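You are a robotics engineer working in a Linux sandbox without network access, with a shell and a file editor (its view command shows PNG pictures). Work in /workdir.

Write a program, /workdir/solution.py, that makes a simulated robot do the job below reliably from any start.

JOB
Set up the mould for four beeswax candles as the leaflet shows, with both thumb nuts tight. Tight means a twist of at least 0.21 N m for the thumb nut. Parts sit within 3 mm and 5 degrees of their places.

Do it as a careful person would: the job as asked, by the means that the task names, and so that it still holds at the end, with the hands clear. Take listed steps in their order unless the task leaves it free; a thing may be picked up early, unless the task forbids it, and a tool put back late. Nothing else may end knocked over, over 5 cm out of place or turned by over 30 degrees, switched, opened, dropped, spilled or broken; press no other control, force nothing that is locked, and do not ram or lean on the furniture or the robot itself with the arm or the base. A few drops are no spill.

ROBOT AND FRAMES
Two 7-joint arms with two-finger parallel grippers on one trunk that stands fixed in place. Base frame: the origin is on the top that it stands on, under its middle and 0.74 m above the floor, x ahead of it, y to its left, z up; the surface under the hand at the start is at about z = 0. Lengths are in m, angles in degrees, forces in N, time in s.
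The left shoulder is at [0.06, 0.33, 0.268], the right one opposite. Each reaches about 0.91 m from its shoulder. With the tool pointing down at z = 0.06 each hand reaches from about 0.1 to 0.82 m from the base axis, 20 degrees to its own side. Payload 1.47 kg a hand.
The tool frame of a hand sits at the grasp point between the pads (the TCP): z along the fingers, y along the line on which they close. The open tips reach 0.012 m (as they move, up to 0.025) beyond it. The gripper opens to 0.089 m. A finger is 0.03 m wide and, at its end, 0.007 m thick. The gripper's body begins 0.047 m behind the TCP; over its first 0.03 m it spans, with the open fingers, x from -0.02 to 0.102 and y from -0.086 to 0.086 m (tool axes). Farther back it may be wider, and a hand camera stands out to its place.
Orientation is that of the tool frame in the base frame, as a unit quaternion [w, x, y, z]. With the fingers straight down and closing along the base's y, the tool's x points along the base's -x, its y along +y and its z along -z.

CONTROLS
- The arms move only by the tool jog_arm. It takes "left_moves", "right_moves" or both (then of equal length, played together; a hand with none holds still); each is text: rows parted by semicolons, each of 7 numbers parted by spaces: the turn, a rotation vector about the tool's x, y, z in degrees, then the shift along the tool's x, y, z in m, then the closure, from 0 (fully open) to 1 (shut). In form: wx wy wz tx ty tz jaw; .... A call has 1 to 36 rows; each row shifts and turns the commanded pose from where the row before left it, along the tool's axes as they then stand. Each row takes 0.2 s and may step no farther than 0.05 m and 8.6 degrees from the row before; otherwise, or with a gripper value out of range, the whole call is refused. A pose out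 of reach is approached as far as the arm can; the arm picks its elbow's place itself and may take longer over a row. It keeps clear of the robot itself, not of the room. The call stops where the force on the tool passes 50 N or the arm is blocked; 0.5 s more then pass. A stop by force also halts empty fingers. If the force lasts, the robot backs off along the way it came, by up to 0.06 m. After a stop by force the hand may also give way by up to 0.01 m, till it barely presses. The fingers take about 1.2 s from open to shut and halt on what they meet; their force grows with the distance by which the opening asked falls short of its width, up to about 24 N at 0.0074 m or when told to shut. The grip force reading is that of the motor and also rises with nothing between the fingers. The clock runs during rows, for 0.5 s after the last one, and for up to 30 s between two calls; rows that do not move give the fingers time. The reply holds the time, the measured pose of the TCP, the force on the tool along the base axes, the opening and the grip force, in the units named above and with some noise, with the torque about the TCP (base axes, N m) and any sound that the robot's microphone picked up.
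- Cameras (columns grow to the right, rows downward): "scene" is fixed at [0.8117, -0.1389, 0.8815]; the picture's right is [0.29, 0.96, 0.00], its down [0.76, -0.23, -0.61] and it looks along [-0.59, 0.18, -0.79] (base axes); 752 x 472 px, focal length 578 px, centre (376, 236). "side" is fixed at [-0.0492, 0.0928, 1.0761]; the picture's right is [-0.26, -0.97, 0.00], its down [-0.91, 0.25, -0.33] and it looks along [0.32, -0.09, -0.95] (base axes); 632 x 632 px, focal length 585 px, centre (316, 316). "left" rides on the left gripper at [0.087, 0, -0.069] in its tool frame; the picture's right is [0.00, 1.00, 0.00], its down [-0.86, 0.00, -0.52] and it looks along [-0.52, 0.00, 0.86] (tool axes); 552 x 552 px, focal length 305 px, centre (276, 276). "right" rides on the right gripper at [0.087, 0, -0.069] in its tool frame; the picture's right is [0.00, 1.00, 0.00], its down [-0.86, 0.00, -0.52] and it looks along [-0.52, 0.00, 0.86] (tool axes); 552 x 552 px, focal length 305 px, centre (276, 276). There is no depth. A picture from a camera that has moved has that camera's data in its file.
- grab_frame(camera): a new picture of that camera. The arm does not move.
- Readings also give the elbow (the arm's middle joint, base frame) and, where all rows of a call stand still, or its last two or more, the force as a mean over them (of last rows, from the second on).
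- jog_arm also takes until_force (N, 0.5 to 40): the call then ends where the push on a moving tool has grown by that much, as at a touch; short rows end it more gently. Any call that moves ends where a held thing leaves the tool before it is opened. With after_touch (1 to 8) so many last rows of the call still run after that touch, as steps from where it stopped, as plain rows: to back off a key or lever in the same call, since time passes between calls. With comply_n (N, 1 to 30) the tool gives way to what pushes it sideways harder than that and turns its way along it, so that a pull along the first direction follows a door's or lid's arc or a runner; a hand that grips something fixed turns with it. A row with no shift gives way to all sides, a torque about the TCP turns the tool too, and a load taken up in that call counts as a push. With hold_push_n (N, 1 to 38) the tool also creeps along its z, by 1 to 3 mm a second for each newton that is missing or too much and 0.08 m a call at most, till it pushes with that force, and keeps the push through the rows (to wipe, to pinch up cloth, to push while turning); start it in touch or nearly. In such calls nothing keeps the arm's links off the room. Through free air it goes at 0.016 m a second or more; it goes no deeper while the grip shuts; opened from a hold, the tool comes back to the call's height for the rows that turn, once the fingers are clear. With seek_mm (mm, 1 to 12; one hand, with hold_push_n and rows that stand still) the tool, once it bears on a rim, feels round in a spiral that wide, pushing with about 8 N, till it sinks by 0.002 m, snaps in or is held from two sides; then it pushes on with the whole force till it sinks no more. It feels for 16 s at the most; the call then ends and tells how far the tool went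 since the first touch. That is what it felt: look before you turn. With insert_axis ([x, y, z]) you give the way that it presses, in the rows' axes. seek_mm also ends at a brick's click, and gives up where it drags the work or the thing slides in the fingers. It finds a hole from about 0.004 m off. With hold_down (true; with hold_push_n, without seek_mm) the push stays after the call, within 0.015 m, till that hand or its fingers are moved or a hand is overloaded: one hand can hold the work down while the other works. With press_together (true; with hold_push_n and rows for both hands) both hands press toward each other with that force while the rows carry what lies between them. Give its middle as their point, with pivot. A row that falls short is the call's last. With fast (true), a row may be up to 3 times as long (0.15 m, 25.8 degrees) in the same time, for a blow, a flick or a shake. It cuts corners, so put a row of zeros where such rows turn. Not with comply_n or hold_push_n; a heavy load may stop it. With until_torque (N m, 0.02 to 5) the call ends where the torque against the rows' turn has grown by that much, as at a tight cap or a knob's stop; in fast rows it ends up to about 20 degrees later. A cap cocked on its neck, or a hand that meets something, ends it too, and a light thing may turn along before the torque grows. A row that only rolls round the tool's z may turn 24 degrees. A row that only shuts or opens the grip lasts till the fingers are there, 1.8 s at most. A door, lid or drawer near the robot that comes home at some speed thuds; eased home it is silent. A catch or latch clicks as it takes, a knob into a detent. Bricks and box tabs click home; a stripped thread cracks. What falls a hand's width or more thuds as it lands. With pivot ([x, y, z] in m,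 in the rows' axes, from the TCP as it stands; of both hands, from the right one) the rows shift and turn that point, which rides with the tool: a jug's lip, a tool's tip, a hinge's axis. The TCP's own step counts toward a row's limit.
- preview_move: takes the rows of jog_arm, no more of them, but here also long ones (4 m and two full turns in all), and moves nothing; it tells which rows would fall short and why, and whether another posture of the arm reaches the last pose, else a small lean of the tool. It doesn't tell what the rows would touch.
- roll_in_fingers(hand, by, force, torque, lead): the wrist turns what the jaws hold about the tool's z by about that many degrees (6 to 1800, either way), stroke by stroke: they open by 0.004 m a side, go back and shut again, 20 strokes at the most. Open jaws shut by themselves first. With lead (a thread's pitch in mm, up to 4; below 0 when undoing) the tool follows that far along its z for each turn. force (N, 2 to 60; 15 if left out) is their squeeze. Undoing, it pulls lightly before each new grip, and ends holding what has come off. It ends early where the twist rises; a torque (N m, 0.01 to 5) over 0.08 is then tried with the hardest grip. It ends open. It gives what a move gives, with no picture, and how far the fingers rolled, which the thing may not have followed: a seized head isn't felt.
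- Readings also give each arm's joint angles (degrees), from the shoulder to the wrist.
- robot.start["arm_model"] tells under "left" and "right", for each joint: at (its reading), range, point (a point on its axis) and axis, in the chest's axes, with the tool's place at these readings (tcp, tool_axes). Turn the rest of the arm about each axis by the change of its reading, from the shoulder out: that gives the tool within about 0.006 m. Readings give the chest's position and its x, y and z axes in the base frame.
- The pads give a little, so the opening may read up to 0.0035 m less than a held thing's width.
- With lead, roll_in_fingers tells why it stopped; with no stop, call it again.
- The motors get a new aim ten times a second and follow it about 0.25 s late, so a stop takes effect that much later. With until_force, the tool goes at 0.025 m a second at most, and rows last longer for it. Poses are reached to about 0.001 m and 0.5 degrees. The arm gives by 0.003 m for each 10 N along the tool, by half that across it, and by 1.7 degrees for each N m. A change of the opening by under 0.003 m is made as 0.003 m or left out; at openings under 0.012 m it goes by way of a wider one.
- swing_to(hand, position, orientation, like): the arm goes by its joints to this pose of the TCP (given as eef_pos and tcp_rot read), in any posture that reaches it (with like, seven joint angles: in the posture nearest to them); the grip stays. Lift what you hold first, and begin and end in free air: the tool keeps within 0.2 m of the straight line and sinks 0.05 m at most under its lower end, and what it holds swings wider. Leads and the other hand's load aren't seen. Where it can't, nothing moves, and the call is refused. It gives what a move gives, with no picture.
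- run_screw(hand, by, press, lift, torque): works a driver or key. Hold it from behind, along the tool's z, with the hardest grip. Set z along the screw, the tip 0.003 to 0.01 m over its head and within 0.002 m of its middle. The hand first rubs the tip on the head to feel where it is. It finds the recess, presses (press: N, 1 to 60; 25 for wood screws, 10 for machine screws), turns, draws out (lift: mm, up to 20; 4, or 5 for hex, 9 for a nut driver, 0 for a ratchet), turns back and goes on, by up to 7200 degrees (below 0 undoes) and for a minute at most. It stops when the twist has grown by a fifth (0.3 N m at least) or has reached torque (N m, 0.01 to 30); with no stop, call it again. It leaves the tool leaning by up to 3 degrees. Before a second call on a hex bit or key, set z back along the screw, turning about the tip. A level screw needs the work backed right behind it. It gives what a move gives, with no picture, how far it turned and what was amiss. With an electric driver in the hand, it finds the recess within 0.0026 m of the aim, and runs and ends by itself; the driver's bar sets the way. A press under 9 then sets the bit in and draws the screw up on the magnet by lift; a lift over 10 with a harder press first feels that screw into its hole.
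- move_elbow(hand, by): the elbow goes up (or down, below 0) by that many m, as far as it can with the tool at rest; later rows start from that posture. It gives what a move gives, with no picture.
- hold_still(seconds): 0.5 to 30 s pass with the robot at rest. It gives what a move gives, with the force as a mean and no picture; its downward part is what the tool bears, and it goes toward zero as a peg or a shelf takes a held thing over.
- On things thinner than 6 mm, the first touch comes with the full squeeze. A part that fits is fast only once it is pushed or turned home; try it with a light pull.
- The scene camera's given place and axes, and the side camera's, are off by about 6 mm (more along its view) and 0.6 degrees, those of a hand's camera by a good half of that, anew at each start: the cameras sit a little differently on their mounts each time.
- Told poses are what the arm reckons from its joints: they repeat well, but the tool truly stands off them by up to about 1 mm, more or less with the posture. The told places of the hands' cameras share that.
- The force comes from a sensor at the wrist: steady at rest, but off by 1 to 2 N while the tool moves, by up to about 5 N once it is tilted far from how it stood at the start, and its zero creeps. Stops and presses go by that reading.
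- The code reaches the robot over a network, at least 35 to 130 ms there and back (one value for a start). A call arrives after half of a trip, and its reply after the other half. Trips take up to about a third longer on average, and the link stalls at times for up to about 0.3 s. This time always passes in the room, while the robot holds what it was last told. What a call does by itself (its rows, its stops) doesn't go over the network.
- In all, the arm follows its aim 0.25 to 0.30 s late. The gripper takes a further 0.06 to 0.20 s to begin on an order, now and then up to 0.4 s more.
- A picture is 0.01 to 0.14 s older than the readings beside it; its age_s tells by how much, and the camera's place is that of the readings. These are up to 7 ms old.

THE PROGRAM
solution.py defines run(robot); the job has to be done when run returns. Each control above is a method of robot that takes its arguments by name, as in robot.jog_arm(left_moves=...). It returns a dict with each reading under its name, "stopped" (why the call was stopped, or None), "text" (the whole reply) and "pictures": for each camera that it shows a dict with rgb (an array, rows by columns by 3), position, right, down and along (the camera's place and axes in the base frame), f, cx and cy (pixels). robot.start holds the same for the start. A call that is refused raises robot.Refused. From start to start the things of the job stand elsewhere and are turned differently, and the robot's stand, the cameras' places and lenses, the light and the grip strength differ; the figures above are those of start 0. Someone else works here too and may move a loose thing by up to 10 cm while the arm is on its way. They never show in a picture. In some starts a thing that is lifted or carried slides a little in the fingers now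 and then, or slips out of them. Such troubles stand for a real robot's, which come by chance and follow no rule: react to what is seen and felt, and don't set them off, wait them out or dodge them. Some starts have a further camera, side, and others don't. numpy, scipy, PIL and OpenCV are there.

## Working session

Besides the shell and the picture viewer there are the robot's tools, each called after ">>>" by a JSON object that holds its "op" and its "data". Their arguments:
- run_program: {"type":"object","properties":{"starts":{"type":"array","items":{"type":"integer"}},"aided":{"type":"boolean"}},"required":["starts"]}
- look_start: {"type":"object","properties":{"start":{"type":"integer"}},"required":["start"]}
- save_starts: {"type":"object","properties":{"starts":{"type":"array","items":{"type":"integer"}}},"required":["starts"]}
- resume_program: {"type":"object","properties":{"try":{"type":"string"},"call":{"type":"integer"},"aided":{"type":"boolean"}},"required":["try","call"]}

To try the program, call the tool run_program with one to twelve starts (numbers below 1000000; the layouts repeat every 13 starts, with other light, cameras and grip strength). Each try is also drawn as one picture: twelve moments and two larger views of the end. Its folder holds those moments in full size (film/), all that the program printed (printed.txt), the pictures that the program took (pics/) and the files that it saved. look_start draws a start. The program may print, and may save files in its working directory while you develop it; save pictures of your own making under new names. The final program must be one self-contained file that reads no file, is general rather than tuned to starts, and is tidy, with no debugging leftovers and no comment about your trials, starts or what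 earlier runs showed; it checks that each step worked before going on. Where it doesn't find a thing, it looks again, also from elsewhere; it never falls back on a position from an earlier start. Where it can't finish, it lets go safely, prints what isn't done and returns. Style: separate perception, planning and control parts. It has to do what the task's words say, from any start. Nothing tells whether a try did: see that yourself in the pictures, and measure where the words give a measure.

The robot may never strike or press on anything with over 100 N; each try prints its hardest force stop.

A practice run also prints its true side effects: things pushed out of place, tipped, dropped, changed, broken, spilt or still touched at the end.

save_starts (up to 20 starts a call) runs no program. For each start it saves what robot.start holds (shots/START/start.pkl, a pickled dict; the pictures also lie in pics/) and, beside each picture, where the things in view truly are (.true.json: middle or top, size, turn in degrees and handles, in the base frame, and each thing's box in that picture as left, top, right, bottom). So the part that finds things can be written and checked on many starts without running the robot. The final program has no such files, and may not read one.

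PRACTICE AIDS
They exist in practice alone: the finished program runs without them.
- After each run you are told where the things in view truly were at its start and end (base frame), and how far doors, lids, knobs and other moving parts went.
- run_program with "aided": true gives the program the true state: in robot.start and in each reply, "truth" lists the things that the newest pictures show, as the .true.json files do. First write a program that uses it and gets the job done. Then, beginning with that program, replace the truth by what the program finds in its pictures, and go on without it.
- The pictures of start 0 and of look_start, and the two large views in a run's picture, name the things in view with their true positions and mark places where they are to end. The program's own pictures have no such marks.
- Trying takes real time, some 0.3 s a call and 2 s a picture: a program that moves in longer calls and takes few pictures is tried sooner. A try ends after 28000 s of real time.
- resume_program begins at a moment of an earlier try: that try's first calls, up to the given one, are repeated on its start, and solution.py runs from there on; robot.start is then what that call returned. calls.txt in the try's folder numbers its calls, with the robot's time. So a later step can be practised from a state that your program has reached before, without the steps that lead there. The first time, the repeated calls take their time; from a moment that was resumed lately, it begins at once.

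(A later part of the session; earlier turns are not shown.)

```bash
cd /workdir && cat src/60_job.py
```

```text
# ======================================================================================
# Control: looking round and keeping track of the work
# ======================================================================================
# Hand yaw, height, and offsets along the tool's x and y, of the views that calibrate a camera.
FOOT_VIEWS = ((-90, 0.22, 0, 0), (-20, 0.26, 0, 0.04), (50, 0.19, 0.02, -0.02), (-135, 0.19, -0.03, 0),
              (180, 0.2, 0.04, 0.03))
LOOKOUTS = ((0.35, 0.01), (0.3, 0.25), (0.3, -0.25), (0.19, 0.01), (0.46, 0.4), (0.46, -0.4))
PART_COUNTS = {TUBE: 4, PAN: 1, NUT: 2, BAR: 1, PIN: 4}


class Bench:
    """The two arms, and what they know of the foot, the parts built onto it, the loose parts and the fixtures."""

    def __init__(self, robot):
        self.arms = {side: Arm(robot, side) for side in MIRROR}
        self.foot, self.built, self.loose, self.fixtures = None, [], [], []
        self.last_seen = np.array([0.3, 0, 0])
        self.chance = np.random.default_rng(0)

    def other(self, arm):
        return self.arms['left' if arm.side == 'right' else 'right']

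    def nearest_arm(self, y):
        return self.arms['left' if y >= 0 else 'right']

    def park(self, arm):
        arm.travel(hand_down((0.3, 0.38 * arm.mirror, 0.3), -90 * arm.mirror))

    def make_way_for(self, arm):
        other = self.other(arm)
        if other.aim[1, 3] * other.mirror < 0.27:
            self.park(other)

    def mould(self):
        return assembly([(FOOT, 0, 0), (PLUGS, 0, 0)] + [(place.part, place.x, place.z) for place in self.built])

    def obstacles(self, but=None):
        loose = [(thing.part, thing.pose) for thing in self.loose if thing is not but]
        return loose + self.fixtures + [(self.mould(), self.foot), (STUD_PAIR, self.foot)]

    def views_from(self, arm, poses):
        """Pictures from these poses of the empty hand."""
        self.make_way_for(arm)
        arm.rise()
        if arm.jaw:
            arm.open_to(FULL_OPENING)
        views = []
        for pose in poses:
            arm.travel(pose)
            views.append(arm.look())
        return views

    def views_round(self, arm, spot, height, yaws=(180, -90, 90)):
        return self.views_from(arm, [hand_down((*spot[:2], height), yaw * arm.mirror) for yaw in yaws])

    def take_stock(self):
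        """Calibrates both hands' cameras, and finds the foot, the racked parts and the leaflet."""
        views, things = [], []
        for side in ('left', 'right'):
            arm = self.arms[side]
            self.park(self.other(arm))
            views += self._sight_foot(arm)
            rack = (0.29, 0.28 * arm.mirror)
            views += self.views_round(arm, rack, 0.3, (180, -90))
            things += find_things(RACKED, views[-2:], rack, (0.2, 0.24))
        self.loose = []
        for thing in sorted(things, key=lambda thing: -thing.certainty):
            if thing.certainty >= 1 and self.missing(thing.part) and self._is_news(thing):
                self.loose.append(thing)
        self.fixtures = [(HOLDERS[thing.part], thing.pose) for thing in self.loose if thing.part in HOLDERS]
        leaflet = find_leaflet(views)
        if leaflet is not None:
            self.fixtures.append((LEAFLET_STAND, leaflet))
        trace('stock', leaflet, *[f'{t.part.name[-4:]}{(t.pose[:2, 3] / MM).round().astype(int)}{t.certainty:.1f}' for t in self.loose])  #DEV

    def _sight_foot(self, arm):
        """Finds the bare foot and calibrates the hand's camera on its plugs; returns the views."""
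        for x, y, yaw in ((0.24, 0, -90), (0.26, 0, 180), (0.33, 0.05, -135), (0.3, -0.03, -90)):
            foot = find_bare_foot(self.views_round(arm, (x, y * arm.mirror), 0.26, [yaw]), (0.27, 0), (0.2, 0.22))
            if foot is None:
                continue
            views = self.views_from(arm, [
                hand_down((*foot[:2, 3], height), yaw * arm.mirror) @ shift(ahead, aside * arm.mirror)
                for yaw, height, ahead, aside in FOOT_VIEWS])
            foot = calibrate(arm.camera, foot, views)
            trace('foot', arm.side, foot, [round(agreement(PLUGS, foot, [view]), 2) for view in views])  #DEV
            if min(agreement(PLUGS, foot, [view]) for view in views) > 0.6:
                self.foot = foot
                return views
            arm.camera.mount = CAMERA_MOUNT
        raise Setback('the mould foot was not found')

    def sight_mould(self, views):
        foot = find_mould(self.mould(), self.foot, views)
        if foot is None:
            raise Setback('the mould is not where it was')
        self.foot = foot

    def review(self, arm, places):
        """Looks where the mould stands now, and which of these places are filled."""
        views = self.views_round(arm, carried(self.foot, 0.03 * Y), 0.24, (180, -90))
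        self.sight_mould(views)
        filled = [place for place in places if is_seated(place, self.foot, views)]
        self.built = [place for place in self.built if place not in places] + filled

    def loose_things(self, part):
        """The loose parts of this kind; looks for any that are not accounted for."""
        last, examined = self.last_seen[:2], []
        spots = [np.clip(last, (0.24, -0.4), (0.4, 0.4))] + sorted(LOOKOUTS, key=lambda spot: np.linalg.norm(spot - last))
        if self.missing(part) and self.last_seen[2] < 0.05:
            self._look_closer(part, self.last_seen, 0)
        for spot in spots:
            if self.missing(part):
                self._search(part, spot + self.chance.uniform(-0.015, 0.015, 2), examined)
        return [thing for thing in self.loose if thing.part is part]

    def missing(self, part):
        """How many parts of this kind are not accounted for."""
        return max(0, PART_COUNTS[part] - sum(known.part is part for known in self.built + self.loose))

    def _is_news(self, thing):
        """Whether the thing is neither a known part nor inside anything else."""
        known = [other.middle for other in self.loose if other.part is thing.part]
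        known += [carried(place.pose(self.foot), place.part.middle) for place in self.built if place.part is thing.part]
        return (all(np.linalg.norm(middle - thing.middle) > 0.015 for middle in known)
                and all(shape.gap(carried(inverse(pose), thing.middle[None])) > 0 for shape, pose in self.obstacles()))

    def _search(self, part, spot, examined):
        """Looks round the spot, then closer at whatever may be such a part and has not been examined yet."""
        rests = [rest for rest in ASTRAY if rest.part is part]
        views = self.views_round(self.nearest_arm(spot[1]), spot, 0.27)
        guesses = find_things(rests, views, spot, (0.2, 0.2), (0, 0.01, 0.02), 4)
        guesses += find_things([rest for rest in RACKED if rest.part is part is PIN], views, spot, (0.2, 0.2))
        if part is not TUBE:
            guesses += find_things(rests, views, self.foot[:2, 3], (0.08, 0.16), (0.1, 0.112, 0.124), 3)
        guesses = sorted(filter(self._is_news, guesses), key=lambda thing: -thing.certainty)
        trace('search', part.name, spot, *[describe(thing) for thing in guesses[:2]])  #DEV
        for guess in guesses[:self.missing(part) + 2]:
            if guess.certainty < 0.4 or not self.missing(part):
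                break
            if all(np.linalg.norm(guess.middle - middle) > 0.01 for middle in examined) and self._is_news(guess):
                examined.append(guess.middle)
                underside = carried(guess.pose, part.corners())[:, 2].min()
                self._look_closer(part, guess.middle, max(0, underside), guess)

    def _look_closer(self, part, middle, support, guess=None):
        """Looks at a spot from close by, and takes note of the part if it proves to be there."""
        arm = self.nearest_arm(middle[1])
        spot = arm.kinematics.swing_point(shift(*middle))[:2, 3]
        views = self.views_round(arm, (np.clip(spot[0], 0.19, 0.4), spot[1]), max(0.19, middle[2] + 0.12))
        things = find_near(part, views, middle, support) + ([Thing(guess.rest, guess.pose, views, 0.006, 8)] if guess else [])
        trace('closer', *[describe(thing) for thing in sorted(things, key=lambda t: -t.certainty)[:2]])  #DEV
        thing = max(things, key=lambda thing: thing.certainty)
        if thing.certainty >= 1 and self._is_news(thing):
            self.loose.append(thing)


# ======================================================================================
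# Control: taking parts and seating them
# ======================================================================================
ENTRY_FORCE = {TUBE: 5, PAN: 2, NUT: 3, BAR: 2, PIN: 3}
SEAT_FORCE = 4
# Where a part is offered, in mm from its place, till it goes in.
OFFERS = ((0, 0), (0, 0), (1, 0), (-1, 0), (0, 1), (0, -1))


class Fitter:
    """Takes loose parts and puts them onto the mould."""

    def __init__(self, bench):
        self.bench, self.failed_grasps = bench, []

    def holder(self):
        return next((arm for arm in self.bench.arms.values() if arm.grasp), None)

    def install(self, place):
        """Fills the place. A part that is not upright is first set down the right way up."""
        for _ in range(8):
            arm = self.holder() or self._take(self._choose(place.part))
            if arm.grasp.can_seat:
                return self._seat(arm, place)
            self.set_down(arm)
        raise Setback(f'the {place.part.name} could not be turned upright')

    def _choose(self, part):
        """A grasp on a loose part of this kind: strays first, then the racked ones from the outside in."""
        bench = self.bench
        arms = {side: arm.kinematics for side, arm in bench.arms.items()}

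        def order(thing):
            return thing.rest.racked, -min(arm.radius(thing.pose) for arm in arms.values())

        for _ in range(3):
            for thing in sorted(bench.loose_things(part), key=order):
                grasp = plan_grasp(thing, arms, bench.obstacles(but=thing), self.failed_grasps)
                trace('plan', describe(thing), grasp and (grasp.side, grasp.grip.width, grasp.grip.tips, grasp.grip.along, round(grasp.yaw), grasp.lean, grasp.rights))  #DEV
                if grasp:
                    return grasp
            self.failed_grasps, bench.loose = [], [thing for thing in bench.loose if thing.part is not part]
        raise Unfinished(f'no {part.name} was found where the fingers can take it')

    def _take(self, grasp):
        """Picks a part up; returns the arm that holds it."""
        bench, arm, thing = self.bench, self.bench.arms[grasp.side], grasp.thing
        bench.make_way_for(arm)
        self.failed_grasps.append(grasp.hand)
        arm.rise()
        arm.open_to(grasp.grip.opening)
        arm.travel(raised(grasp.hand, 0.04))
        bench.loose = [other for other in bench.loose if np.linalg.norm(other.middle - thing.middle) > 0.001]
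        bench.last_seen = thing.middle
        views = [arm.look()]
        grasp = self._sight(grasp, views)
        arm.move(raised(grasp.hand, 0.03))
        if arm.feel(grasp.hand, 5, 0.005):
            if arm.aim[2, 3] > grasp.hand[2, 3] + 0.005:
                raise Setback(f'the fingers met something above the {thing.part.name}')
            arm.move(raised(arm.aim, 0.001))
        views.append(arm.look())
        grasp = self._sight(grasp, views)
        arm.shut()
        trace('took', thing.part.name, arm.side, arm.pose, round(arm.opening / MM, 1), arm._reading('grip_force'))  #DEV
        if not -min(0.004, 0.8 * grasp.grip.width) < arm.opening - grasp.grip.width < 0.004:
            arm.open_to(grasp.grip.opening)
            raise Setback(f'the fingers missed the {thing.part.name}')
        arm.grasp, arm.held = grasp, inverse(views[-1].hand) @ grasp.thing.pose
        if grasp.can_seat:
            arm.held = between_pads(grasp.part, arm.held, grasp.pads)
        arm.rise()
        self.failed_grasps = []
        return arm

    @staticmethod
    def _sight(grasp, views):
        """The grasp on the part as the hand's own camera shows it."""
        rest = grasp.thing.rest
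        seen = Thing(rest, grasp.thing.pose, views, 0.006, 5)
        trace('see', inverse(grasp.thing.pose) @ seen.pose, round(seen.edges, 2), round(seen.hue, 2), round(agreement(rest.looks, seen.pose, views[-1:]), 2))  #DEV
        if agreement(rest.looks, seen.pose, views[-1:]) < 0.8 * rest.edges:
            raise Setback(f'the {rest.part.name} is no longer where it was')
        return grasp.on(seen)

    def set_down(self, arm):
        """Rests the held part on the free table and lets go of it."""
        bench, grasp = self.bench, arm.grasp
        hand = plan_setting_down(grasp, arm.held, bench.foot, bench.obstacles())
        bench.make_way_for(arm)
        arm.travel(raised(hand, 0.035))
        touched = arm.feel(raised(hand, -0.012), 3, 0.005)
        trace('set down', touched, inverse(hand) @ arm.pose, arm.pose)  #DEV
        arm.move(raised(arm.aim, 0.0005))
        arm.open_to(min(grasp.grip.width + 0.014, FULL_OPENING))
        arm.rise()
        bench.last_seen = carried(hand @ arm.held, grasp.part.middle)

    def _check_hold(self, arm, views):
        grasp = arm.grasp
        held, score = find_in_hand(grasp.part, arm.held, grasp.pads, views)
        trace('hold', inverse(arm.held) @ held, round(score, 2))  #DEV
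        if score < 0.55:
            self.set_down(arm)
            raise Setback(f'the {grasp.part.name} has shifted too far in the fingers')
        arm.held = held

    def _seating_hand(self, arm, place, offer=(0, 0)):
        yaw = heading(self.bench.foot)
        if arm.grasp.attitude == LYING:
            yaw += 150
        else:
            yaw += -90 if place.part is NUT else 0 if arm.side == 'left' else 180
        return plan_seating(place.part, arm.held, place.pose(self.bench.foot) @ shift(*np.array(offer) * MM), yaw)

    def _hover(self, arm, place):
        """Checks the hold and the mould from over the free table, then brings the part over its place."""
        bench = self.bench
        bench.make_way_for(arm)
        aside = bench.foot[:3, 1] * (0.06 if place.part is NUT else 0.11)
        arm.travel(shift(*aside) @ raised(arm.above_all(self._seating_hand(arm, place)), 0.005))
        view = arm.look()
        self._check_hold(arm, [view])
        bench.sight_mould([view.without(place.part, view.hand @ arm.held)])
        arm.travel(raised(self._seating_hand(arm, place), place.entry - place.z + 0.012))

    def _check_part(self, arm, place):
        """Checks the hold, and the mould too where the part leaves enough of it in sight."""
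        bench, view = self.bench, arm.look()
        self._check_hold(arm, [view])
        if place.part in (NUT, BAR):
            foot, score = fit_level(bench.mould(), bench.foot, [view.without(place.part, view.hand @ arm.held)], 0.002)
            trace('mould', inverse(bench.foot) @ foot, round(score, 2))  #DEV
            bench.foot = foot if score > 0.6 else bench.foot

    def _check_pin(self, arm, place):
        """A hand cannot see how its pin leans towards the camera, so the other hand looks from the side."""
        bench, watcher = self.bench, self.bench.other(arm)
        post = hand_down((*place.pose(bench.foot)[:2, 3], 0.2), -135 * watcher.mirror) @ shift(x=0.17) @ turn(Y, -20)
        if distance(watcher.aim, post) > 0.01:
            watcher.open_to(FULL_OPENING)
            watcher.travel(post)
        own, side = arm.look(), watcher.look()
        bar = assembly([(BAR, 0, NUT_TOP)])
        bench.foot, score = fit_level(bar, bench.foot, [own.without(PIN, own.hand @ arm.held)], 0)
        from_side, side_score = fit_level(bar, bench.foot, [side], 0.003)
        trace('bar', inverse(bench.foot) @ from_side, round(score, 2), round(side_score, 2))  #DEV
        if min(score, side_score) < 0.5:
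            raise Setback('the wick bar is not where it was')
        self._check_hold(arm, [own, side.moved(bench.foot @ inverse(from_side))])

    def _enter(self, arm, place, offer):
        """Offers the part to what guides it; returns the hand's pose for the seat if it went in."""
        for _ in range(3):
            if place.part is PIN:
                self._check_pin(arm, place)
            else:
                self._check_part(arm, place)
            hand, drop = self._seating_hand(arm, place, offer), place.entry - place.z
            far_off = level_distance(hand, arm.aim) > 0.002 or np.linalg.norm(rotation_from(hand, arm.aim)) > 1
            arm.move(raised(hand, drop + (0.01 if far_off else 0.007)), step=0.01, settle=far_off)
            if not far_off:
                break
        arm.allow_for_lag()
        arm.move(raised(hand, drop + 0.003))
        trace('lined up', inverse(hand @ arm.held) @ arm.pose @ arm.held)  #DEV
        blocked = arm.feel(raised(hand, drop - 0.006), ENTRY_FORCE[place.part], 0.002)
        trace('entry', blocked, inverse(hand) @ arm.pose)  #DEV
        if blocked and place.part is NUT:
            arm.seek_hole(6, 0.003)
            hand = at_height(arm.aim, hand[2, 3])
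        return hand if arm.aim[2, 3] < hand[2, 3] + drop - 0.004 else None

    def _lower(self, arm, place, hand):
        """Lowers the part that has entered; returns whether it came down to its seat."""
        for _ in range(2):
            touched = arm.feel(raised(hand, -0.003), SEAT_FORCE, 0.005)
            short = (arm.pose @ arm.held)[2, 3] - place.z
            trace('down', touched, round(short / MM, 1), arm._reading('contact_force'))  #DEV
            if short < (0.018 if arm.grasp.attitude == LYING else 0.008 if place.part in (NUT, PIN) else 0.002):
                return True
        return False

    def _seat(self, arm, place):
        """Brings the held part to its place, lets go of it there and looks whether it sits."""
        self._hover(arm, place)
        for offer in OFFERS:
            hand = self._enter(arm, place, offer)
            if hand is not None and self._lower(arm, place, hand):
                break
            arm.move(raised(arm.aim, place.entry + 0.011 - (arm.aim @ arm.held)[2, 3]), step=0.02, settle=True)
        else:
            raise Setback(f'the {place.part.name} did not go in')
        arm.open_to(arm.grasp.grip.width + (0.008 if place.part is NUT else 0.014))
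        arm.move(raised(arm.aim, 0.06), settle=True)
        if not is_seated(place, self.bench.foot, [arm.look()]):
            raise Setback(f'the {place.part.name} is not seen at its place', arm.aim[:3, 3])
        self.bench.built.append(place)


# ======================================================================================
# Control: screwing the thumb nuts down
# ======================================================================================
# The job's measure of tight is 0.21 N m. The pads ride over a nut's corners not far above it.
WANTED_TWIST, LEAST_TWIST = 0.27, 0.225
NUT_WIDTH, NUT_OPENING = 0.027, 0.034


class Tightener:
    """Turns the thumb nuts with the left hand, whose finger tips pass just over the pan's end walls."""

    def __init__(self, bench):
        self.bench, self.arm = bench, bench.arms['left']
        self.wall_heights = {}

    def _over(self, nut, tips, opening):
        """The hand's pose on the nut's axis, closing along the foot, with its finger tips at that height."""
        foot = self.bench.foot
        return hand_down(carried(foot, (nut.x, 0, tips + finger_reach(opening))), heading(foot) + 90)

    def _go_to(self, nut):
        self.bench.make_way_for(self.arm)
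        self.arm.rise()
        self.arm.open_to(NUT_OPENING)
        self.arm.travel(self._over(nut, STUD_TOP + 0.01, NUT_OPENING))

    def _touch_down(self, nut, opening, highest, lowest):
        """The height at which fingers that far apart meet something beside the stud."""
        arm = self.arm
        arm.move(self._over(nut, STUD_TOP, opening), step=0.02)
        arm.open_to(opening)
        if not arm.feel(self._over(nut, highest + 0.003, opening), 8, 0.005):
            if arm.feel(self._over(nut, lowest - 0.003, opening), 2, 0.002):
                height = arm.pose[2, 3] - finger_reach(arm.opening)
                arm.move(self._over(nut, max(height + 0.008, 0.121), opening), step=0.01)
                return height
        raise Setback('the pan or a thumb nut was not felt where it should be')

    def _grip(self, nut):
        """Shuts the fingers on the nut; returns the hand's pose."""
        start = self._over(nut, self.wall_heights[nut] + 0.0026, NUT_WIDTH)
        self.arm.move(start, step=0.01)
        self.arm.shut()
        if abs(self.arm.opening - NUT_WIDTH) > 0.004:
            self.arm.open_to(NUT_OPENING)
            raise Setback('the fingers missed a thumb nut')
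        return start

    def _return_to(self, start):
        """Lets go of the nut and turns the hand back, clear of the pan's side walls."""
        turned = wrapped(hand_yaw(start) - hand_yaw(self.arm.aim) - 90) + 90
        self.arm.open_to(NUT_OPENING)
        self.arm.move(raised(start, 0.01) @ turn(Z, turned))
        self.arm.roll(-turned)

    def run_down(self, nut):
        """Screws the nut down till it is just short of the pan."""
        self._go_to(nut)
        self.wall_heights[nut] = self._touch_down(nut, 0.033, END_WALL_TOP, END_WALL_TOP)
        top = 0.123
        for _ in range(6):
            top = self._touch_down(nut, 0.016, min(top, 0.123), NUT_TOP)
            degrees = min((top - self.wall_heights[nut] - NUT_TOP + END_WALL_TOP) / NUT_PITCH * 360, 1620)
            trace('nut', round(self.wall_heights[nut] / MM, 2), round(top / MM, 2), round(degrees))  #DEV
            nut.z = top - NUT_TOP + PAN_TOP
            if degrees < 150:
                return
            self.arm.open_to(NUT_OPENING)
            strokes = int(degrees / 180 + 0.999)
            for _ in range(strokes):
                start = self._grip(nut)
                resisted = self.arm.roll(degrees / strokes, until_torque=0.15)
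                self._return_to(start)
                if resisted:
                    break
        raise Setback('a thumb nut does not run down its thread')

    def tighten(self, nut, step):
        """Turns the nut on till it resists with the wanted twist, or with the most that the pads can give."""
        self._go_to(nut)
        zero = self.arm.resting_twist()
        for _ in range(6):
            start, twists, turned, firm = self._grip(nut), [0.0], 0, False
            while turned < 165 and not firm:
                step = 3.5 if twists[-1] > 0.1 else step
                self.arm.roll(step)
                turned += step
                twists.append(self.arm.twist - zero)
                steady = np.convolve(twists, (0.5, 0.5), 'valid')
                firm = steady[-1] > WANTED_TWIST or steady.max() > max(LEAST_TWIST, steady[-1] + 0.08)
            trace('tighten', firm, turned, round(zero, 3), ' '.join(f'{100 * twist:.0f}' for twist in twists))  #DEV
            self._return_to(start)
            if firm:
                nut.z = PAN_TOP
                return
        raise Setback('a thumb nut does not get tight')


# ======================================================================================
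# The job
# ======================================================================================
TRIES = 14


class Job:
    def __init__(self, robot):
        self.bench = Bench(robot)
        self.fitter, self.tightener = Fitter(self.bench), Tightener(self.bench)
        self.tubes = [Place(TUBE, x, FOOT_TOP, PLUG_TOP) for x in CELLS]
        self.pan = [Place(PAN, 0, TUBE_TOP, STUD_TOP)]
        self.nuts = [Place(NUT, x, THREAD_START, STUD_TOP) for x in STUDS]
        self.bar = [Place(BAR, 0, NUT_TOP, STUD_TOP)]
        self.pins = [Place(PIN, x, BAR_TOP - PIN_SHAFT, BAR_TOP) for x in CELLS[::-1]]
        self.steps = [('find the parts', self.find_parts),
                      ('stand the tubes on the plugs', lambda: self.fill(self.tubes)),
                      ('lay the pouring pan on', lambda: self.fill(self.pan)),
                      ('put the thumb nuts on', lambda: self.fill(self.nuts)),
                      ('tighten the thumb nuts', self.screw_down),
                      ('lay the wick bar on', lambda: self.fill(self.bar)),
                      ('hang the wick pins in', lambda: self.fill(self.pins)),
                      ('check the mould', self.check)]

    def persist(self, step, after_setback=None):
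        """Does the step, trying again after each setback."""
        for count in range(TRIES):
            try:
                if count and after_setback:
                    after_setback()
                return step()
            except Setback as setback:
                print(f'Setback: {setback}.')
                trace('SETBACK', setback)  #DEV
                reason = setback
                if setback.lost_at is not None:
                    self.bench.last_seen = setback.lost_at
        raise Unfinished(reason)

    def find_parts(self):
        for arm in self.bench.arms.values():
            self.persist(arm.flip_wrist)
        self.persist(self.bench.take_stock)

    def review(self, places):
        if not self.fitter.holder():
            bench = self.bench
            bench.review(min(bench.arms.values(), key=lambda arm: abs(arm.aim[1, 3])), places)

    def fill(self, places):
        def empty():
            return [place for place in places if place not in self.bench.built]

        def fill_next():
            checkpoint(self)  #DEV
            for place in empty()[:1]:
                self.fitter.install(place)

        for _ in range(2 * len(places) + 2):
            if not empty():
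                return
            self.persist(fill_next, lambda: self.review(places))
        raise Unfinished(f'the {places[0].part.name} does not stay at its place')

    def screw_down(self):
        def look_again():
            self.bench.review(self.tightener.arm, [])

        checkpoint(self)  #DEV
        self.persist(look_again)
        for nut in self.nuts[::-1]:
            self.persist(lambda: self.tightener.run_down(nut), look_again)
        checkpoint(self)  #DEV
        for step in (15, 3.5):
            for nut in self.nuts:
                self.persist(lambda: self.tightener.tighten(nut, step), look_again)

    def check(self):
        self.persist(lambda: self.review(self.pins))
        self.fill(self.pins)

    def clear_hands(self):
        """Sets down whatever is still held and takes both hands away from the work."""
        for arm in self.bench.arms.values():
            try:
                if arm.grasp:
                    self.persist(lambda: arm.grasp and self.fitter.set_down(arm))
                self.persist(lambda: self.bench.park(arm))
            except Unfinished as reason:
                print(f'The {arm.side} hand could not be taken clear: {reason}.')

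    def do(self):
        try:
            while self.steps:
                self.steps[0][1]()
                self.steps.pop(0)
            print('The mould is set up.')
        except Unfinished as reason:
            print(f'Stopped because {reason}. Not done: {", ".join(name for name, _ in self.steps)}.')
        self.clear_hands()


def run(robot):
    Job(robot).do()
```

```bash
cd /workdir && cat src/50_control.py src/40_plan.py
```

```text
# ======================================================================================
# Control: one arm
# ======================================================================================
FULL_OPENING = 0.089
ROWS_PER_CALL = 36


class Setback(Exception):
    """A step did not work as it should; it may be tried again. It tells where a part got lost, if one did."""

    def __init__(self, reason, lost_at=None):
        super().__init__(reason)
        self.lost_at = lost_at


class Refusal(Setback):
    """The robot would not make a move."""


class Unfinished(Exception):
    """A step has failed for good."""


class Arm:
    """Moves one arm. Rows are steps from the commanded pose, which is kept as the aim.

    While it holds a part, grasp tells how that was taken and held is its pose in the tool frame.
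    """

    def __init__(self, robot, side):
        self.robot, self.side, self.mirror = robot, side, MIRROR[side]
        self.reply = robot.start
        self.kinematics, self.camera = Kinematics(robot.start, side), Camera()
        self.aim, self.jaw = self.pose, 0.0
        self.grasp = self.held = None

    def _reading(self, name):
        return np.array(self.reply[f'{self.side}_{name}'], float)

    @property
    def pose(self):
        return pose_of(self._reading('eef_pos'), Rotation.from_quat(np.roll(self._reading('tcp_rot'), -1)).as_matrix())

    @property
    def opening(self):
        return float(self._reading('grip_width'))

    @property
    def twist(self):
        """The torque that resists a clockwise turn, seen from above."""
        return self._reading('ft_torque')[2]

    def look(self):
        picture = self.robot.grab_frame(camera=self.side)['pictures'][self.side]
        keep(self, picture)  #DEV
        return View(picture, self._reading('eef_pos'), self.opening, self.camera)

    def _call(self, control, **arguments):
        """Runs a control. Returns whether it ended early in a way that its arguments asked for."""
        try:
            self.reply = getattr(self.robot, control)(**arguments)
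        except self.robot.Refused as refusal:
            raise Refusal(f'the {self.side} arm refused a move: {refusal}') from None
        stopped = self.reply['stopped'] or ''
        heard(self, control, arguments)  #DEV
        if stopped:
            self.aim = self.pose
        if self.grasp and ('left the tool' in stopped or self.opening < self.grasp.grip.width - 0.006):
            name, self.grasp, self.aim = self.grasp.part.name, None, self.pose
            raise Setback(f'the {name} slipped out of the fingers', self.pose[:3, 3])
        if stopped and 'asked' not in stopped and 'seek_mm' not in arguments:
            raise Setback(f'the {self.side} arm was stopped: {stopped}')
        return bool(stopped)

    def _rows(self, poses, step):
        rows, start = [], self.aim
        for goal in poses:
            rotation = rotation_from(start, goal)
            count = int(max(distance(start, goal) / step, np.linalg.norm(rotation) / 8, 1) + 0.999)
            stride = (goal[:3, 3] - start[:3, 3]) / count
            for k in range(count):
                axes = start[:3, :3] @ Rotation.from_rotvec(np.radians(rotation) * k / count).as_matrix()
                rows.append([*rotation / count, *stride @ axes, self.jaw])
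            start = goal
        return rows

    def _still(self, count):
        return [[0] * 6 + [self.jaw]] * count

    def _jog(self, rows, **options):
        text = '; '.join(' '.join(f'{value:.6f}' for value in row) for row in rows)
        return self._call('jog_arm', **{f'{self.side}_moves': text}, **options)

    def move(self, *poses, step=0.04, settle=False, **options):
        """Goes straight through the poses. Returns whether an asked-for touch ended the move."""
        rows = self._rows(poses, step) + self._still(2 * settle)
        for first in range(0, len(rows), ROWS_PER_CALL):
            if self._jog(rows[first:first + ROWS_PER_CALL], **options):
                return True
        self.aim = poses[-1]
        miss = distance(self.pose, self.aim)
        if miss > 0.0013 or np.linalg.norm(rotation_from(self.pose, self.aim)) > 0.7:
            trace('miss', ((self.pose - self.aim)[:3, 3] / MM).round(1), rotation_from(self.pose, self.aim).round(1))  #DEV
            self.aim = self.pose
        if miss > 0.006:
            raise Setback(f'the {self.side} arm fell short of a pose')
        return False

    def allow_for_lag(self):
        """Takes the held part's measured place as the one aimed at, so that the next move makes up the difference."""
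        aimed, reached = (self.aim @ self.held)[:3, 3], (self.pose @ self.held)[:3, 3]
        self.aim = shift(*reached) @ turn(Z, hand_yaw(self.pose) - hand_yaw(self.aim)) @ shift(*-aimed) @ self.aim

    def feel(self, pose, force, step=0.004):
        """Goes slowly towards the pose. Returns whether something was touched."""
        return self.move(pose, step=step, until_force=force)

    def swing(self, pose, joints):
        orientation = np.roll(Rotation.from_matrix(pose[:3, :3]).as_quat(), 1)
        self._call('swing_to', hand=self.side, position=pose[:3, 3].tolist(),
                   orientation=orientation.tolist(), like=[float(angle) for angle in joints])
        self.aim = pose

    def flip_wrist(self):
        for joints in FLIP_PATH:
            self.swing(self.kinematics.forward(joints)[0], joints)

    def above_all(self, hand):
        """The pose, raised till the fingers and what they hold clear all the work."""
        points = hand_points(self.opening)
        if self.grasp:
            points = np.vstack([points, carried(self.held, self.grasp.part.corners())])
        return raised(hand, max(0, CLEAR_HEIGHT - carried(hand, points)[:, 2].min()))

    def _top(self, hand):
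        """A pose over this one from which the arm can swing freely, with the joint angles for it."""
        for pose in (hand, hand_down(hand[:3, 3], hand_yaw(hand))):
            top = self.kinematics.swing_point(self.above_all(pose))
            joints, reached = self.kinematics.posture(top)
            if reached:
                break
        return top, joints

    def rise(self):
        """Goes straight up a little, then on to where the arm can swing freely."""
        top, _ = self._top(self.aim)
        if distance(top, self.aim) > 0.002:
            self.move(raised(self.aim, min(0.03, top[2, 3] - self.aim[2, 3])), top)

    def travel(self, hand):
        """Goes over the top of all the work to the pose."""
        self.rise()
        top, joints = self._top(hand)
        try:
            self.swing(top, joints)
        except Refusal:
            for yaw in (hand_yaw(self.aim), hand_yaw(top)):
                detour = hand_down((0.38, 0.2 * self.mirror, 0.3), yaw)
                trace('DETOUR', detour)  #DEV
                self.swing(detour, self.kinematics.posture(detour)[0])
            self.swing(top, joints)
        if not np.allclose(top, hand, atol=1e-4):
            self.move(hand, settle=True)

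    def open_to(self, opening):
        self.grasp, self.jaw = None, 1 - opening / FULL_OPENING
        self._jog(self._still(1))

    def shut(self):
        self.jaw = 1.0
        self._jog(self._still(1))

    def resting_twist(self):
        """The mean of a few readings of the twist, with the hand at rest."""
        twists = []
        for _ in range(3):
            self._jog(self._still(1))
            twists.append(self.twist)
        return np.mean(twists)

    def roll(self, degrees, **options):
        """Turns the hand about its own axis, clockwise seen from above. Returns whether a torque ended it."""
        count = int(abs(degrees) / 22.5 + 0.999) or 1
        goal = self.aim @ turn(Z, degrees)
        resisted = self._jog([[0, 0, degrees / count, 0, 0, 0, self.jaw]] * count, **options)
        self.aim = self.pose if resisted else goal
        return resisted

    def seek_hole(self, force, radius):
        """Presses down and feels round till the held part sinks in."""
        self._jog(self._still(3), hold_push_n=force, seek_mm=radius / MM, insert_axis=(-self.aim[2, :3]).tolist())
        self.aim = self.pose

# ======================================================================================
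# Planning: postures, grasps and hand poses
# ======================================================================================
MIRROR = {'left': 1, 'right': -1}
SHOULDER = np.array([0.06, 0.33])
# With the wrist flipped over, a hand pointing down reaches close to its own arm's base.
FLIP_PATH = ((0, -25, 0, 120, 0, 85, -90), (-30, -12, 35, 110, 50, 35, -80), (-65, 8, 80, 102, 100, -15, -70),
             (-100, 22, 120, 108, 135, -60, -60), (-110, 31, 128, 117, 155, -84, -58))
SWING_RADII = (0.215, 0.48)
CLEAR_HEIGHT = 0.165
FINGER_HALF_WIDTH = 0.015
# The undersides of the gripper's body, camera, box and wrist: from x, to x, half width and z, in the tool frame.
HAND_FACES = ((-0.025, 0.025, 0.05, -0.047), (0.07, 0.102, 0.021, -0.055), (-0.057, -0.025, 0.018, -0.077),
              (-0.036, 0.07, 0.045, -0.1), (-0.05, 0.05, 0.05, -0.17))


class Kinematics:
    """The arm's joints, as the robot describes them."""

    def __init__(self, start, side):
        model = start['arm_model'][side]
        self.mirror = MIRROR[side]
        self.at, self.axes = np.array(model['at']), unit(np.array(model['axis']))
        self.low, self.high = (np.array(model['range']) + (2, -2)).T
        self.points = np.array(model['point']) + start['chest position']
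        self.tool = pose_of(np.array(model['tcp']) + start['chest position'], np.array(model['tool_axes']).T)
        self.shoulder = SHOULDER * (1, self.mirror)

    def forward(self, joints):
        """The hand's pose, and each joint's point and axis."""
        pose, points, axes = np.eye(4), [], []
        for point, axis, change in zip(self.points, self.axes, joints - self.at):
            points.append(carried(pose, point))
            axes.append(pose[:3, :3] @ axis)
            pose = pose @ turn(axis, change, point)
        return pose @ self.tool, np.array(points), np.array(axes)

    def posture(self, hand):
        """Joint angles with the wrist flipped that come nearest to the pose, and whether they reach it."""
        bearing = self.mirror * self.bearing(hand)
        roll = wrapped(self.mirror * hand_yaw(hand) - bearing + 20)
        joints, ease = np.array([-60 - bearing, 18, 70, 135, 155, -45, roll]), np.array([1, 1, 1, 1, 0.1, 1, 1])
        for _ in range(80):
            pose, points, axes = self.forward(joints)
            miss = np.r_[hand[:3, 3] - pose[:3, 3], 0.3 * pose[:3, :3] @ np.radians(rotation_from(pose, hand))]
            if np.linalg.norm(miss) < 1e-4:
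                return joints, True
            slopes = np.vstack([np.cross(axes, pose[:3, 3] - points).T, 0.3 * axes.T]) * ease
            step = np.degrees(ease * np.linalg.solve(slopes.T @ slopes + 1e-5 * np.eye(7), slopes.T @ miss))
            joints += step * min(1, 12 / np.abs(step).max())
            joints[6] = wrapped(joints[6])
            ease[:6] *= (self.low < joints)[:6] & (joints < self.high)[:6]
            joints[:6] = np.clip(joints, self.low, self.high)[:6]
        return joints, False

    def bearing(self, pose):
        return np.degrees(np.arctan2(*(pose[:2, 3] - self.shoulder)[::-1]))

    def radius(self, pose):
        return np.linalg.norm(pose[:2, 3] - self.shoulder)

    def has_room(self, hand):
        """Whether the wrist and the hand's camera stay far enough from the arm's own base."""
        return (self.radius(hand @ shift(z=-0.21)) > (0.175 if hand[2, 3] < 0.085 else 0.147)
                and self.radius(hand @ shift(x=0.1)) > 0.15)

    def swing_point(self, hand):
        """The pose, moved in or out to where the arm can swing to and from."""
        radius = self.radius(hand)
        return shift(*unit(hand[:2, 3] - self.shoulder) * (np.clip(radius, *SWING_RADII) - radius)) @ hand


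def hand_points(opening):
    """Points on the fingers and their links, and under the gripper's body and what that carries, in the tool frame."""
    inner, tip = opening / 2, finger_reach(opening)
    pad = [(0, 0), (0.007, 0), (0.007, 0.008), (0.013, 0.009), (0, 0.012), (0.014, 0.02), (0, 0.024), (0.014, 0.034), (0, 0.04)]
    link = np.linspace((inner + 0.018, tip - 0.045), (0.054 + 0.37 * opening, -0.036 - 0.36 * opening), 6)
    half = [(x, inner + out, tip - back) for x in np.linspace(-1, 1, 7) * FINGER_HALF_WIDTH for out, back in pad]
    half += [(x, y, z) for x in (-0.008, 0, 0.008) for y, z in link]
    for low, high, width, z in HAND_FACES:
        half += [(x, y, z) for x in np.linspace(low, high, 8) for y in np.linspace(0, width, 7)]
    return np.vstack([np.array(half) * (1, side, 1) for side in (-1, 1)])


def clearance(hand, opening, obstacles):
    """The gap that the hand keeps to the obstacles on its way down to this pose."""
    points = carried(hand, hand_points(opening))
    points = np.vstack([points + rise * Z for rise in (0, 0.015, 0.03, 0.05, 0.08)])
    return min([1.0] + [shape.gap(carried(inverse(pose), points)) for shape, pose in obstacles])


class Grip:
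    """One way to take a part.

    It has the part's width there, the opening for it, the finger tips' height over the part's underside,
    and the leans to try. It lies so far along a long or a lying part, at these yaws from its length.
    Only grips of a low cost leave the hand room to seat the part.
    """

    def __init__(self, width, opening, tips, leans, along=0.0, yaws=(0, 180), cost=0):
        self.width, self.opening, self.tips, self.leans = width, opening, tips, leans
        self.along, self.yaws, self.cost = along, yaws, cost


UPRIGHT, LYING, FLIPPED = 'upright', 'lying', 'flipped'
ANY_LEAN, ENDWISE, ALONG = (0, 12, -15, -30, -45), (90, -90), (0, 0.03, -0.03, 0.06, -0.06, 0.085, -0.085)
AWKWARD = 4
GRIPS = {
    (TUBE, UPRIGHT): [Grip(0.040, 0.060, 0.046, (0, 4, 8)), Grip(0.040, 0.056, 0.058, (0, 4, 8), cost=1),
                      Grip(0.040, 0.050, 0.064, (0, -15, -30, 15), cost=AWKWARD)],
    (PAN, UPRIGHT): [Grip(0.054, 0.074, -0.005, (0, 6, 12)), Grip(0.054, 0.074, 0.001, (0, 6, 12), cost=1)]
    + [Grip(0.054, 0.064, 0.004, (0, -15, 15), along, cost=AWKWARD) for along in ALONG],
    (NUT, UPRIGHT): [Grip(0.027, 0.044, 0.0015, (0, 5, 8, 11, 14)), Grip(0.027, 0.035, 0.004, (0, -15, -30), cost=AWKWARD)],
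    (BAR, UPRIGHT): [Grip(0.018, 0.036, -0.005, (0, 6, 12)), Grip(0.018, 0.036, 0.001, (0, 6, 12), cost=1)]
    + [Grip(0.018, 0.028, 0.002, (0, -15, 15), along, cost=AWKWARD) for along in ALONG],
    (PIN, UPRIGHT): [Grip(0.015, 0.032, 0.092, (0, 4, 8))],
    (TUBE, LYING): [Grip(0.040, opening, 0.006, (25, 20) + ANY_LEAN, along, cost=cost)
                    for opening, along, cost in ((0.058, 0.05, 0), (0.05, 0.04, 1), (0.05, 0.065, 1), (0.05, 0.015, 2))]
    + [Grip(0.040, 0.05, 0.014, ANY_LEAN, 0.04, cost=2), Grip(0.080, 0.089, 0.006, ANY_LEAN, 0.04, ENDWISE, 2)],
    (PIN, LYING): [Grip(0.015, 0.028, 0.002, (24, 20) + ANY_LEAN, 0.099)]
    + [Grip(0.003, 0.016, tips, ANY_LEAN, along, cost=2) for tips, along in ((0.0045, 0.07), (0.006, 0.04))],
    (NUT, LYING): [Grip(0.027, 0.039, 0.006, (24, 20) + ANY_LEAN, 0.013), Grip(0.014, 0.026, 0.004, ANY_LEAN, 0.007, ENDWISE, 2)],
    (NUT, FLIPPED): [Grip(0.027, 0.039, 0.001, (20,) + ANY_LEAN)]}
RADII = {TUBE: 0.020, PIN: 0.0074, NUT: 0.013}
LEAST_RIGHTING_LEAN = 20


def attitude(thing):
    rise = thing.pose[2, 2]
    return LYING if abs(rise) < 0.7 else UPRIGHT if rise > 0 or thing.part is not NUT else FLIPPED


class Grasp:
    """A grip on a thing by one arm, at a yaw and a lean."""

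    def __init__(self, side, thing, grip, yaw, lean):
        self.side, self.thing, self.grip, self.yaw, self.lean = side, thing, grip, yaw, lean
        self.part, self.attitude = thing.part, attitude(thing)
        self.frame = self._frame()
        tips = max(grip.tips, min(grip.tips, 0.001) + FINGER_HALF_WIDTH * np.sin(np.radians(abs(lean))))
        self.hand = (self.frame @ hand_down(tips * Z, yaw if self.attitude == LYING else 0, lean)
                     @ shift(z=-finger_reach(grip.width)))

    def _frame(self):
        """Under the gripped spot with z upwards; a lying part's top points along -x."""
        pose, axis = self.thing.pose, self.thing.pose[:3, 2]
        if self.attitude == LYING:
            up = unit(Z - axis[2] * axis)
            under = carried(pose, self.grip.along * Z) - RADII[self.part] * up
            return pose_of(under, np.column_stack([-axis, np.cross(axis, up), up]))
        up = axis * np.sign(axis[2])
        yaw = self.yaw + (heading(pose) if self.part in (PAN, BAR) else 0)
        under = self.thing.middle - self.part.middle[2] * up + self.grip.along * pose[:3, 0]
        return shift(*under) @ turn(unit(np.cross(Z, up)), angle_between(Z, up)) @ turn(Z, yaw)

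    def on(self, thing):
        """The same grasp on the thing as it was seen anew."""
        return Grasp(self.side, thing, self.grip, self.yaw, self.lean)

    @property
    def pads(self):
        """The middle of the pads' hold, in the tool frame."""
        return (finger_reach(self.grip.width) - 0.011) * Z

    @property
    def rights(self):
        """Whether leaning the hand back gives a tipped part a quarter turn towards upright."""
        return (self.side == 'left' and self.lean >= LEAST_RIGHTING_LEAN
                and (self.attitude == FLIPPED or self.attitude == LYING and self.yaw == 0))

    @property
    def can_seat(self):
        return self.attitude == UPRIGHT and self.grip.cost < AWKWARD or self.part is PIN and self.rights


def grasp_options(thing, side, kinematics):
    """All grasps of one arm on the thing, each with its cost."""
    pointing = attitude(thing) != LYING and thing.part not in (PAN, BAR)
    liked = kinematics.bearing(thing.pose) + 180 if pointing and thing.part is not PIN else -90 * kinematics.mirror
    for grip in GRIPS.get((thing.part, attitude(thing)), ()):
        for yaw in liked + np.arange(0, 360, 15) if pointing else grip.yaws:
            for lean in grip.leans:
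                grasp = Grasp(side, thing, grip, yaw, lean)
                cost = grip.cost + abs(wrapped(hand_yaw(grasp.hand) - liked)) / 90 + 10 * kinematics.radius(grasp.hand)
                if grasp.attitude == UPRIGHT:
                    yield cost + abs(lean) / 8 + abs(grip.along) / 0.02, grasp
                else:
                    yield cost + (-lean / 8 if grasp.rights else 8 + abs(lean) / 20), grasp


def plan_grasp(thing, arms, obstacles, failed):
    """The best grasp on the thing that is unlike the failed hand poses, or None; arms maps sides to kinematics."""
    things = [thing]
    if thing.part is TUBE and attitude(thing) == LYING:
        things.append(copy.copy(thing))
        things[1].pose = thing.pose @ turn(Y, 180, TUBE.middle)
    underside = carried(thing.pose, thing.part.corners())[:, 2].min()
    ground = [(GROUND, shift(z=BOARD_TOP if thing.rest.racked else max(underside - 0.001, 0) * (underside > 0.004)))]
    options = []
    for side, kinematics in arms.items():
        for cost, grasp in (option for thing in things for option in grasp_options(thing, side, kinematics)):
            hand = grasp.hand
            if not kinematics.has_room(hand) or kinematics.radius(hand) > 0.62 or any(
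                    distance(hand, other) < 0.008 and np.linalg.norm(rotation_from(hand, other)) < 12 for other in failed):
                continue
            gap = clearance(hand, grasp.grip.opening, obstacles)
            if gap > 0.001 and clearance(hand, grasp.grip.width, ground) > -0.001:
                options.append((cost + max(0, 0.006 - gap) / 0.001, grasp))
    for _, grasp in sorted(options, key=lambda option: option[0]):
        if all(arms[grasp.side].posture(raised(grasp.hand, rise))[1] for rise in (0.05, 0)):
            return grasp
    return None


def plan_seating(part, held, seat, yaw):
    """The hand pose, at about that yaw, that puts a part held in this way at its seat."""
    level = hand_down((0, 0, 0), yaw)
    axis = (level @ held)[:3, 2]
    hand = turn(unit(np.cross(axis, Z)), angle_between(axis, Z)) @ level
    if part in (PAN, BAR):
        hand = turn(Z, wrapped(heading(seat) - heading(hand @ held), 180)) @ hand
    return shift(*(seat[:3, 3] - (hand @ held)[:3, 3])) @ hand


def plan_setting_down(grasp, held, foot, obstacles):
    """The hand pose that rests a held part on the free table in front of the mould.

    A grasp that rights the part turns it by a quarter. A part that stays lying points to the robot's left,
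    which suits a righting grasp. An upright pin cannot stand, so it is laid down as far as the hand can lean.
    """
    tilt = 90 if grasp.rights else 60 if grasp.attitude == UPRIGHT and grasp.part is PIN else 0
    yaw = 180 * bool(tilt) + 180 * (grasp.side == 'right' and grasp.attitude != LYING)
    hand = turn(Z, heading(foot) + yaw) @ turn(Y, tilt) @ inverse(grasp.frame) @ grasp.hand
    body = carried(hand @ held, grasp.part.corners())
    lowest = min(body[:, 2].min(), carried(hand, hand_points(grasp.grip.width))[:, 2].min())
    middle = np.r_[carried(hand @ held, grasp.part.middle)[:2], lowest]

    def room(spot):
        change = shift(*(spot - middle))
        gaps = [shape.gap(carried(inverse(pose) @ change, body)) for shape, pose in obstacles]
        return min(clearance(change @ hand, grasp.grip.opening, obstacles), *gaps, 0.03)

    free_table = [carried(foot, (x, y, 0)) for y in (0.135, 0.12, 0.15, 0.105) for x in (0, -0.03, 0.03, -0.06)]
    return shift(*(max(free_table, key=room) - middle)) @ hand
```

```bash
cd /workdir && grep -n "CK 10" runs/035_start1/trace.txt; sed -n '/CK 10/,$p' runs/035_start1/trace.txt | cut -c1-150 | head -75
```

```text
123:t685 p57 CK 10 8
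t685 p57 CK 10 8
t685 p57 plan  pin:uprR[ 360 -172   65]t0e0.68h0.7 [right 0.015 0.092 0 90 0 False]
t694 p58 see <0.4 -0.6 0.0|0.0 0.0 0.0> 0.82 0.69 0.82
t697 p59 see <0.2 -0.1 0.0|0.0 0.0 0.0> 0.85 0.53 0.93
t699 p59 took wick pin right <361.1 -173.1 124.8|127.1 -127.1 -0.2> 14.8 28.5
t702 p60 hold <2.5 -0.2 -1.7|0.1 -0.3 -0.0> 0.91
t702 p60 mould <0.8 0.7 0.0|0.0 0.0 0.0> 0.88
t709 p62 bar <-0.9 0.3 0.0|0.0 0.0 0.5> 0.89 0.92
t709 p62 hold <2.0 -0.8 -1.0|-0.3 -0.5 0.0> 0.93
t712 p62 lined up <0.4 -0.4 100.2|-0.1 -0.0 0.0>
t713 p62 entry True <0.7 0.4 -93.5|0.1 -0.0 -0.0>
t715 p64 bar <-1.1 0.3 0.0|0.0 0.0 0.5> 0.95 0.92
t715 p64 hold <0.3 0.1 0.2|0.0 -0.2 -0.0> 1.01
t717 p64 lined up <0.1 0.6 99.8|-0.1 -0.2 0.1>
t718 p64 entry True <2.4 1.4 -93.8|0.1 -0.2 -0.1>
t720 p66 bar <-0.9 0.5 0.0|0.0 0.0 0.5> 0.94 0.92
t720 p66 hold <0.1 -0.0 0.1|-0.0 -0.1 -0.0> 0.96
t722 p66 lined up <0.6 -0.4 99.3|-0.1 0.2 0.0>
t724 p66 entry True <1.2 0.0 -93.8|0.1 0.2 -0.0>
t725 p68 bar <-0.4 0.3 0.0|0.0 0.0 0.5> 0.92 0.92
t725 p68 hold <0.7 0.0 0.2|0.0 -0.5 -0.0> 0.93
t727 p68 miss [1.4 0.2 0.3] [ 0.5 -0.  -0.5]
t727 p68 lined up <0.2 -0.3 99.8|0.5 0.0 -0.5>
t729 p68 entry True <2.7 0.2 -94.0|0.0 0.3 -0.0>
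t730 p70 bar <-1.0 0.3 0.0|0.0 0.0 0.5> 0.95 0.93
t730 p70 hold <-0.3 0.0 0.2|0.0 0.0 -0.0> 0.96
t732 p70 miss [-0.4 -1.2  0.4] [-0.1  0.3  0. ]
t732 p70 lined up <-0.6 0.1 100.0|-0.1 -0.3 0.0>
t734 p70 entry True <2.2 0.0 -94.2|0.0 0.3 -0.0>
t735 p72 bar <-0.9 0.2 0.0|0.0 0.0 0.5> 0.91 0.92
t735 p72 hold <-0.3 0.0 -0.2|-0.0 0.3 0.0> 0.92
t737 p74 bar <-0.8 0.2 0.0|0.0 0.0 0.5> 0.93 0.92
t737 p74 hold <0.4 -0.0 0.0|-0.0 -0.2 -0.0> 0.94
t739 p74 lined up <0.1 0.6 100.1|-0.1 -0.4 0.1>
t740 p74 entry True <3.9 1.1 -93.9|0.1 -0.4 -0.1>
t742 p74 SETBACK the wick pin did not go in
t746 p75 hold <-1.2 0.8 0.1|0.3 0.6 0.0> 0.95
t746 p75 mould <-0.4 -0.3 0.0|0.0 0.0 0.2> 0.88
t753 p77 bar <-1.1 0.9 0.0|0.0 0.0 0.5> 0.95 0.93
t753 p77 hold <0.6 0.2 -0.2|0.1 -0.2 0.0> 0.85
t755 p77 lined up <0.3 -0.4 99.3|0.2 -0.2 0.1>
t757 p77 entry True <2.5 -1.3 -93.9|-0.2 -0.2 -0.1>
t758 p79 bar <-1.3 0.9 0.0|0.0 0.0 0.5> 0.93 0.93
t758 p79 hold <-3.7 -0.1 1.5|-0.0 1.0 0.0> 0.87
t760 p81 bar <-1.0 0.9 0.0|0.0 0.0 0.5> 0.95 0.93
t760 p81 hold <4.8 -0.8 -1.5|-0.3 -1.5 0.0> 0.94
t761 p83 bar <-1.5 0.7 0.0|0.0 0.0 0.5> 0.94 0.93
t761 p83 hold <-0.1 -0.0 0.0|-0.0 0.0 0.0> 0.93
t763 p83 lined up <-0.7 0.0 99.8|-0.1 0.4 0.1>
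t765 p83 entry True <2.6 0.4 -93.8|0.1 0.4 -0.1>
t766 p85 bar <-1.4 0.9 0.0|0.0 0.0 0.5> 0.92 0.93
t766 p85 hold <-0.3 0.0 0.0|-0.0 0.1 0.0> 0.96
t768 p85 lined up <0.3 0.2 99.0|-0.1 -0.0 0.1>
t770 p85 entry True <1.9 0.1 -93.8|0.1 -0.0 -0.1>
t771 p87 bar <-1.6 0.8 0.0|0.0 0.0 0.5> 0.95 0.93
t771 p87 hold <0.1 -0.0 -0.1|-0.0 0.1 0.0> 0.95
t773 p87 lined up <-0.6 -0.0 99.2|-0.1 0.1 0.1>
t775 p87 entry True <2.5 0.2 -93.7|0.1 0.1 -0.1>
t776 p89 bar <-1.2 1.0 0.0|0.0 0.0 0.5> 0.95 0.93
t776 p89 hold <-0.4 0.0 0.2|0.0 0.1 -0.0> 0.94
t778 p89 miss [-1.  -0.6  0.8] [-0.1  0.3  0.1]
t778 p89 lined up <-0.0 0.8 100.3|-0.1 -0.3 0.1>
t780 p89 entry True <2.3 0.5 -93.7|0.0 0.1 0.0>
t781 p91 bar <-1.2 0.8 0.0|0.0 0.0 0.6> 0.97 0.92
t781 p91 hold <0.6 0.0 -0.1|0.0 -0.3 -0.0> 0.98
t784 p91 lined up <0.0 -0.1 99.8|0.0 -0.2 -0.4>
t785 p91 entry True <3.0 -0.5 -93.6|-0.0 -0.2 0.4>
t786 p91 SETBACK the wick pin did not go in
t791 p92 hold <-3.0 -1.0 1.1|-0.5 1.0 0.0> 0.9
t791 p92 mould <-0.7 -0.7 0.0|0.0 0.0 0.2> 0.89
t798 p94 bar <-1.2 1.4 0.0|0.0 0.0 0.5> 0.93 0.91
t798 p94 hold <-0.8 1.0 0.1|0.5 0.4 0.0> 0.98
t800 p94 miss [0.4 1.2 0.9] [ 0.  -0.1 -0.4]
t800 p94 lined up <0.9 -0.3 100.4|0.0 0.1 -0.4>
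t801 p94 entry False <0.1 -0.0 -89.5|-0.0 -0.3 -0.2>
```

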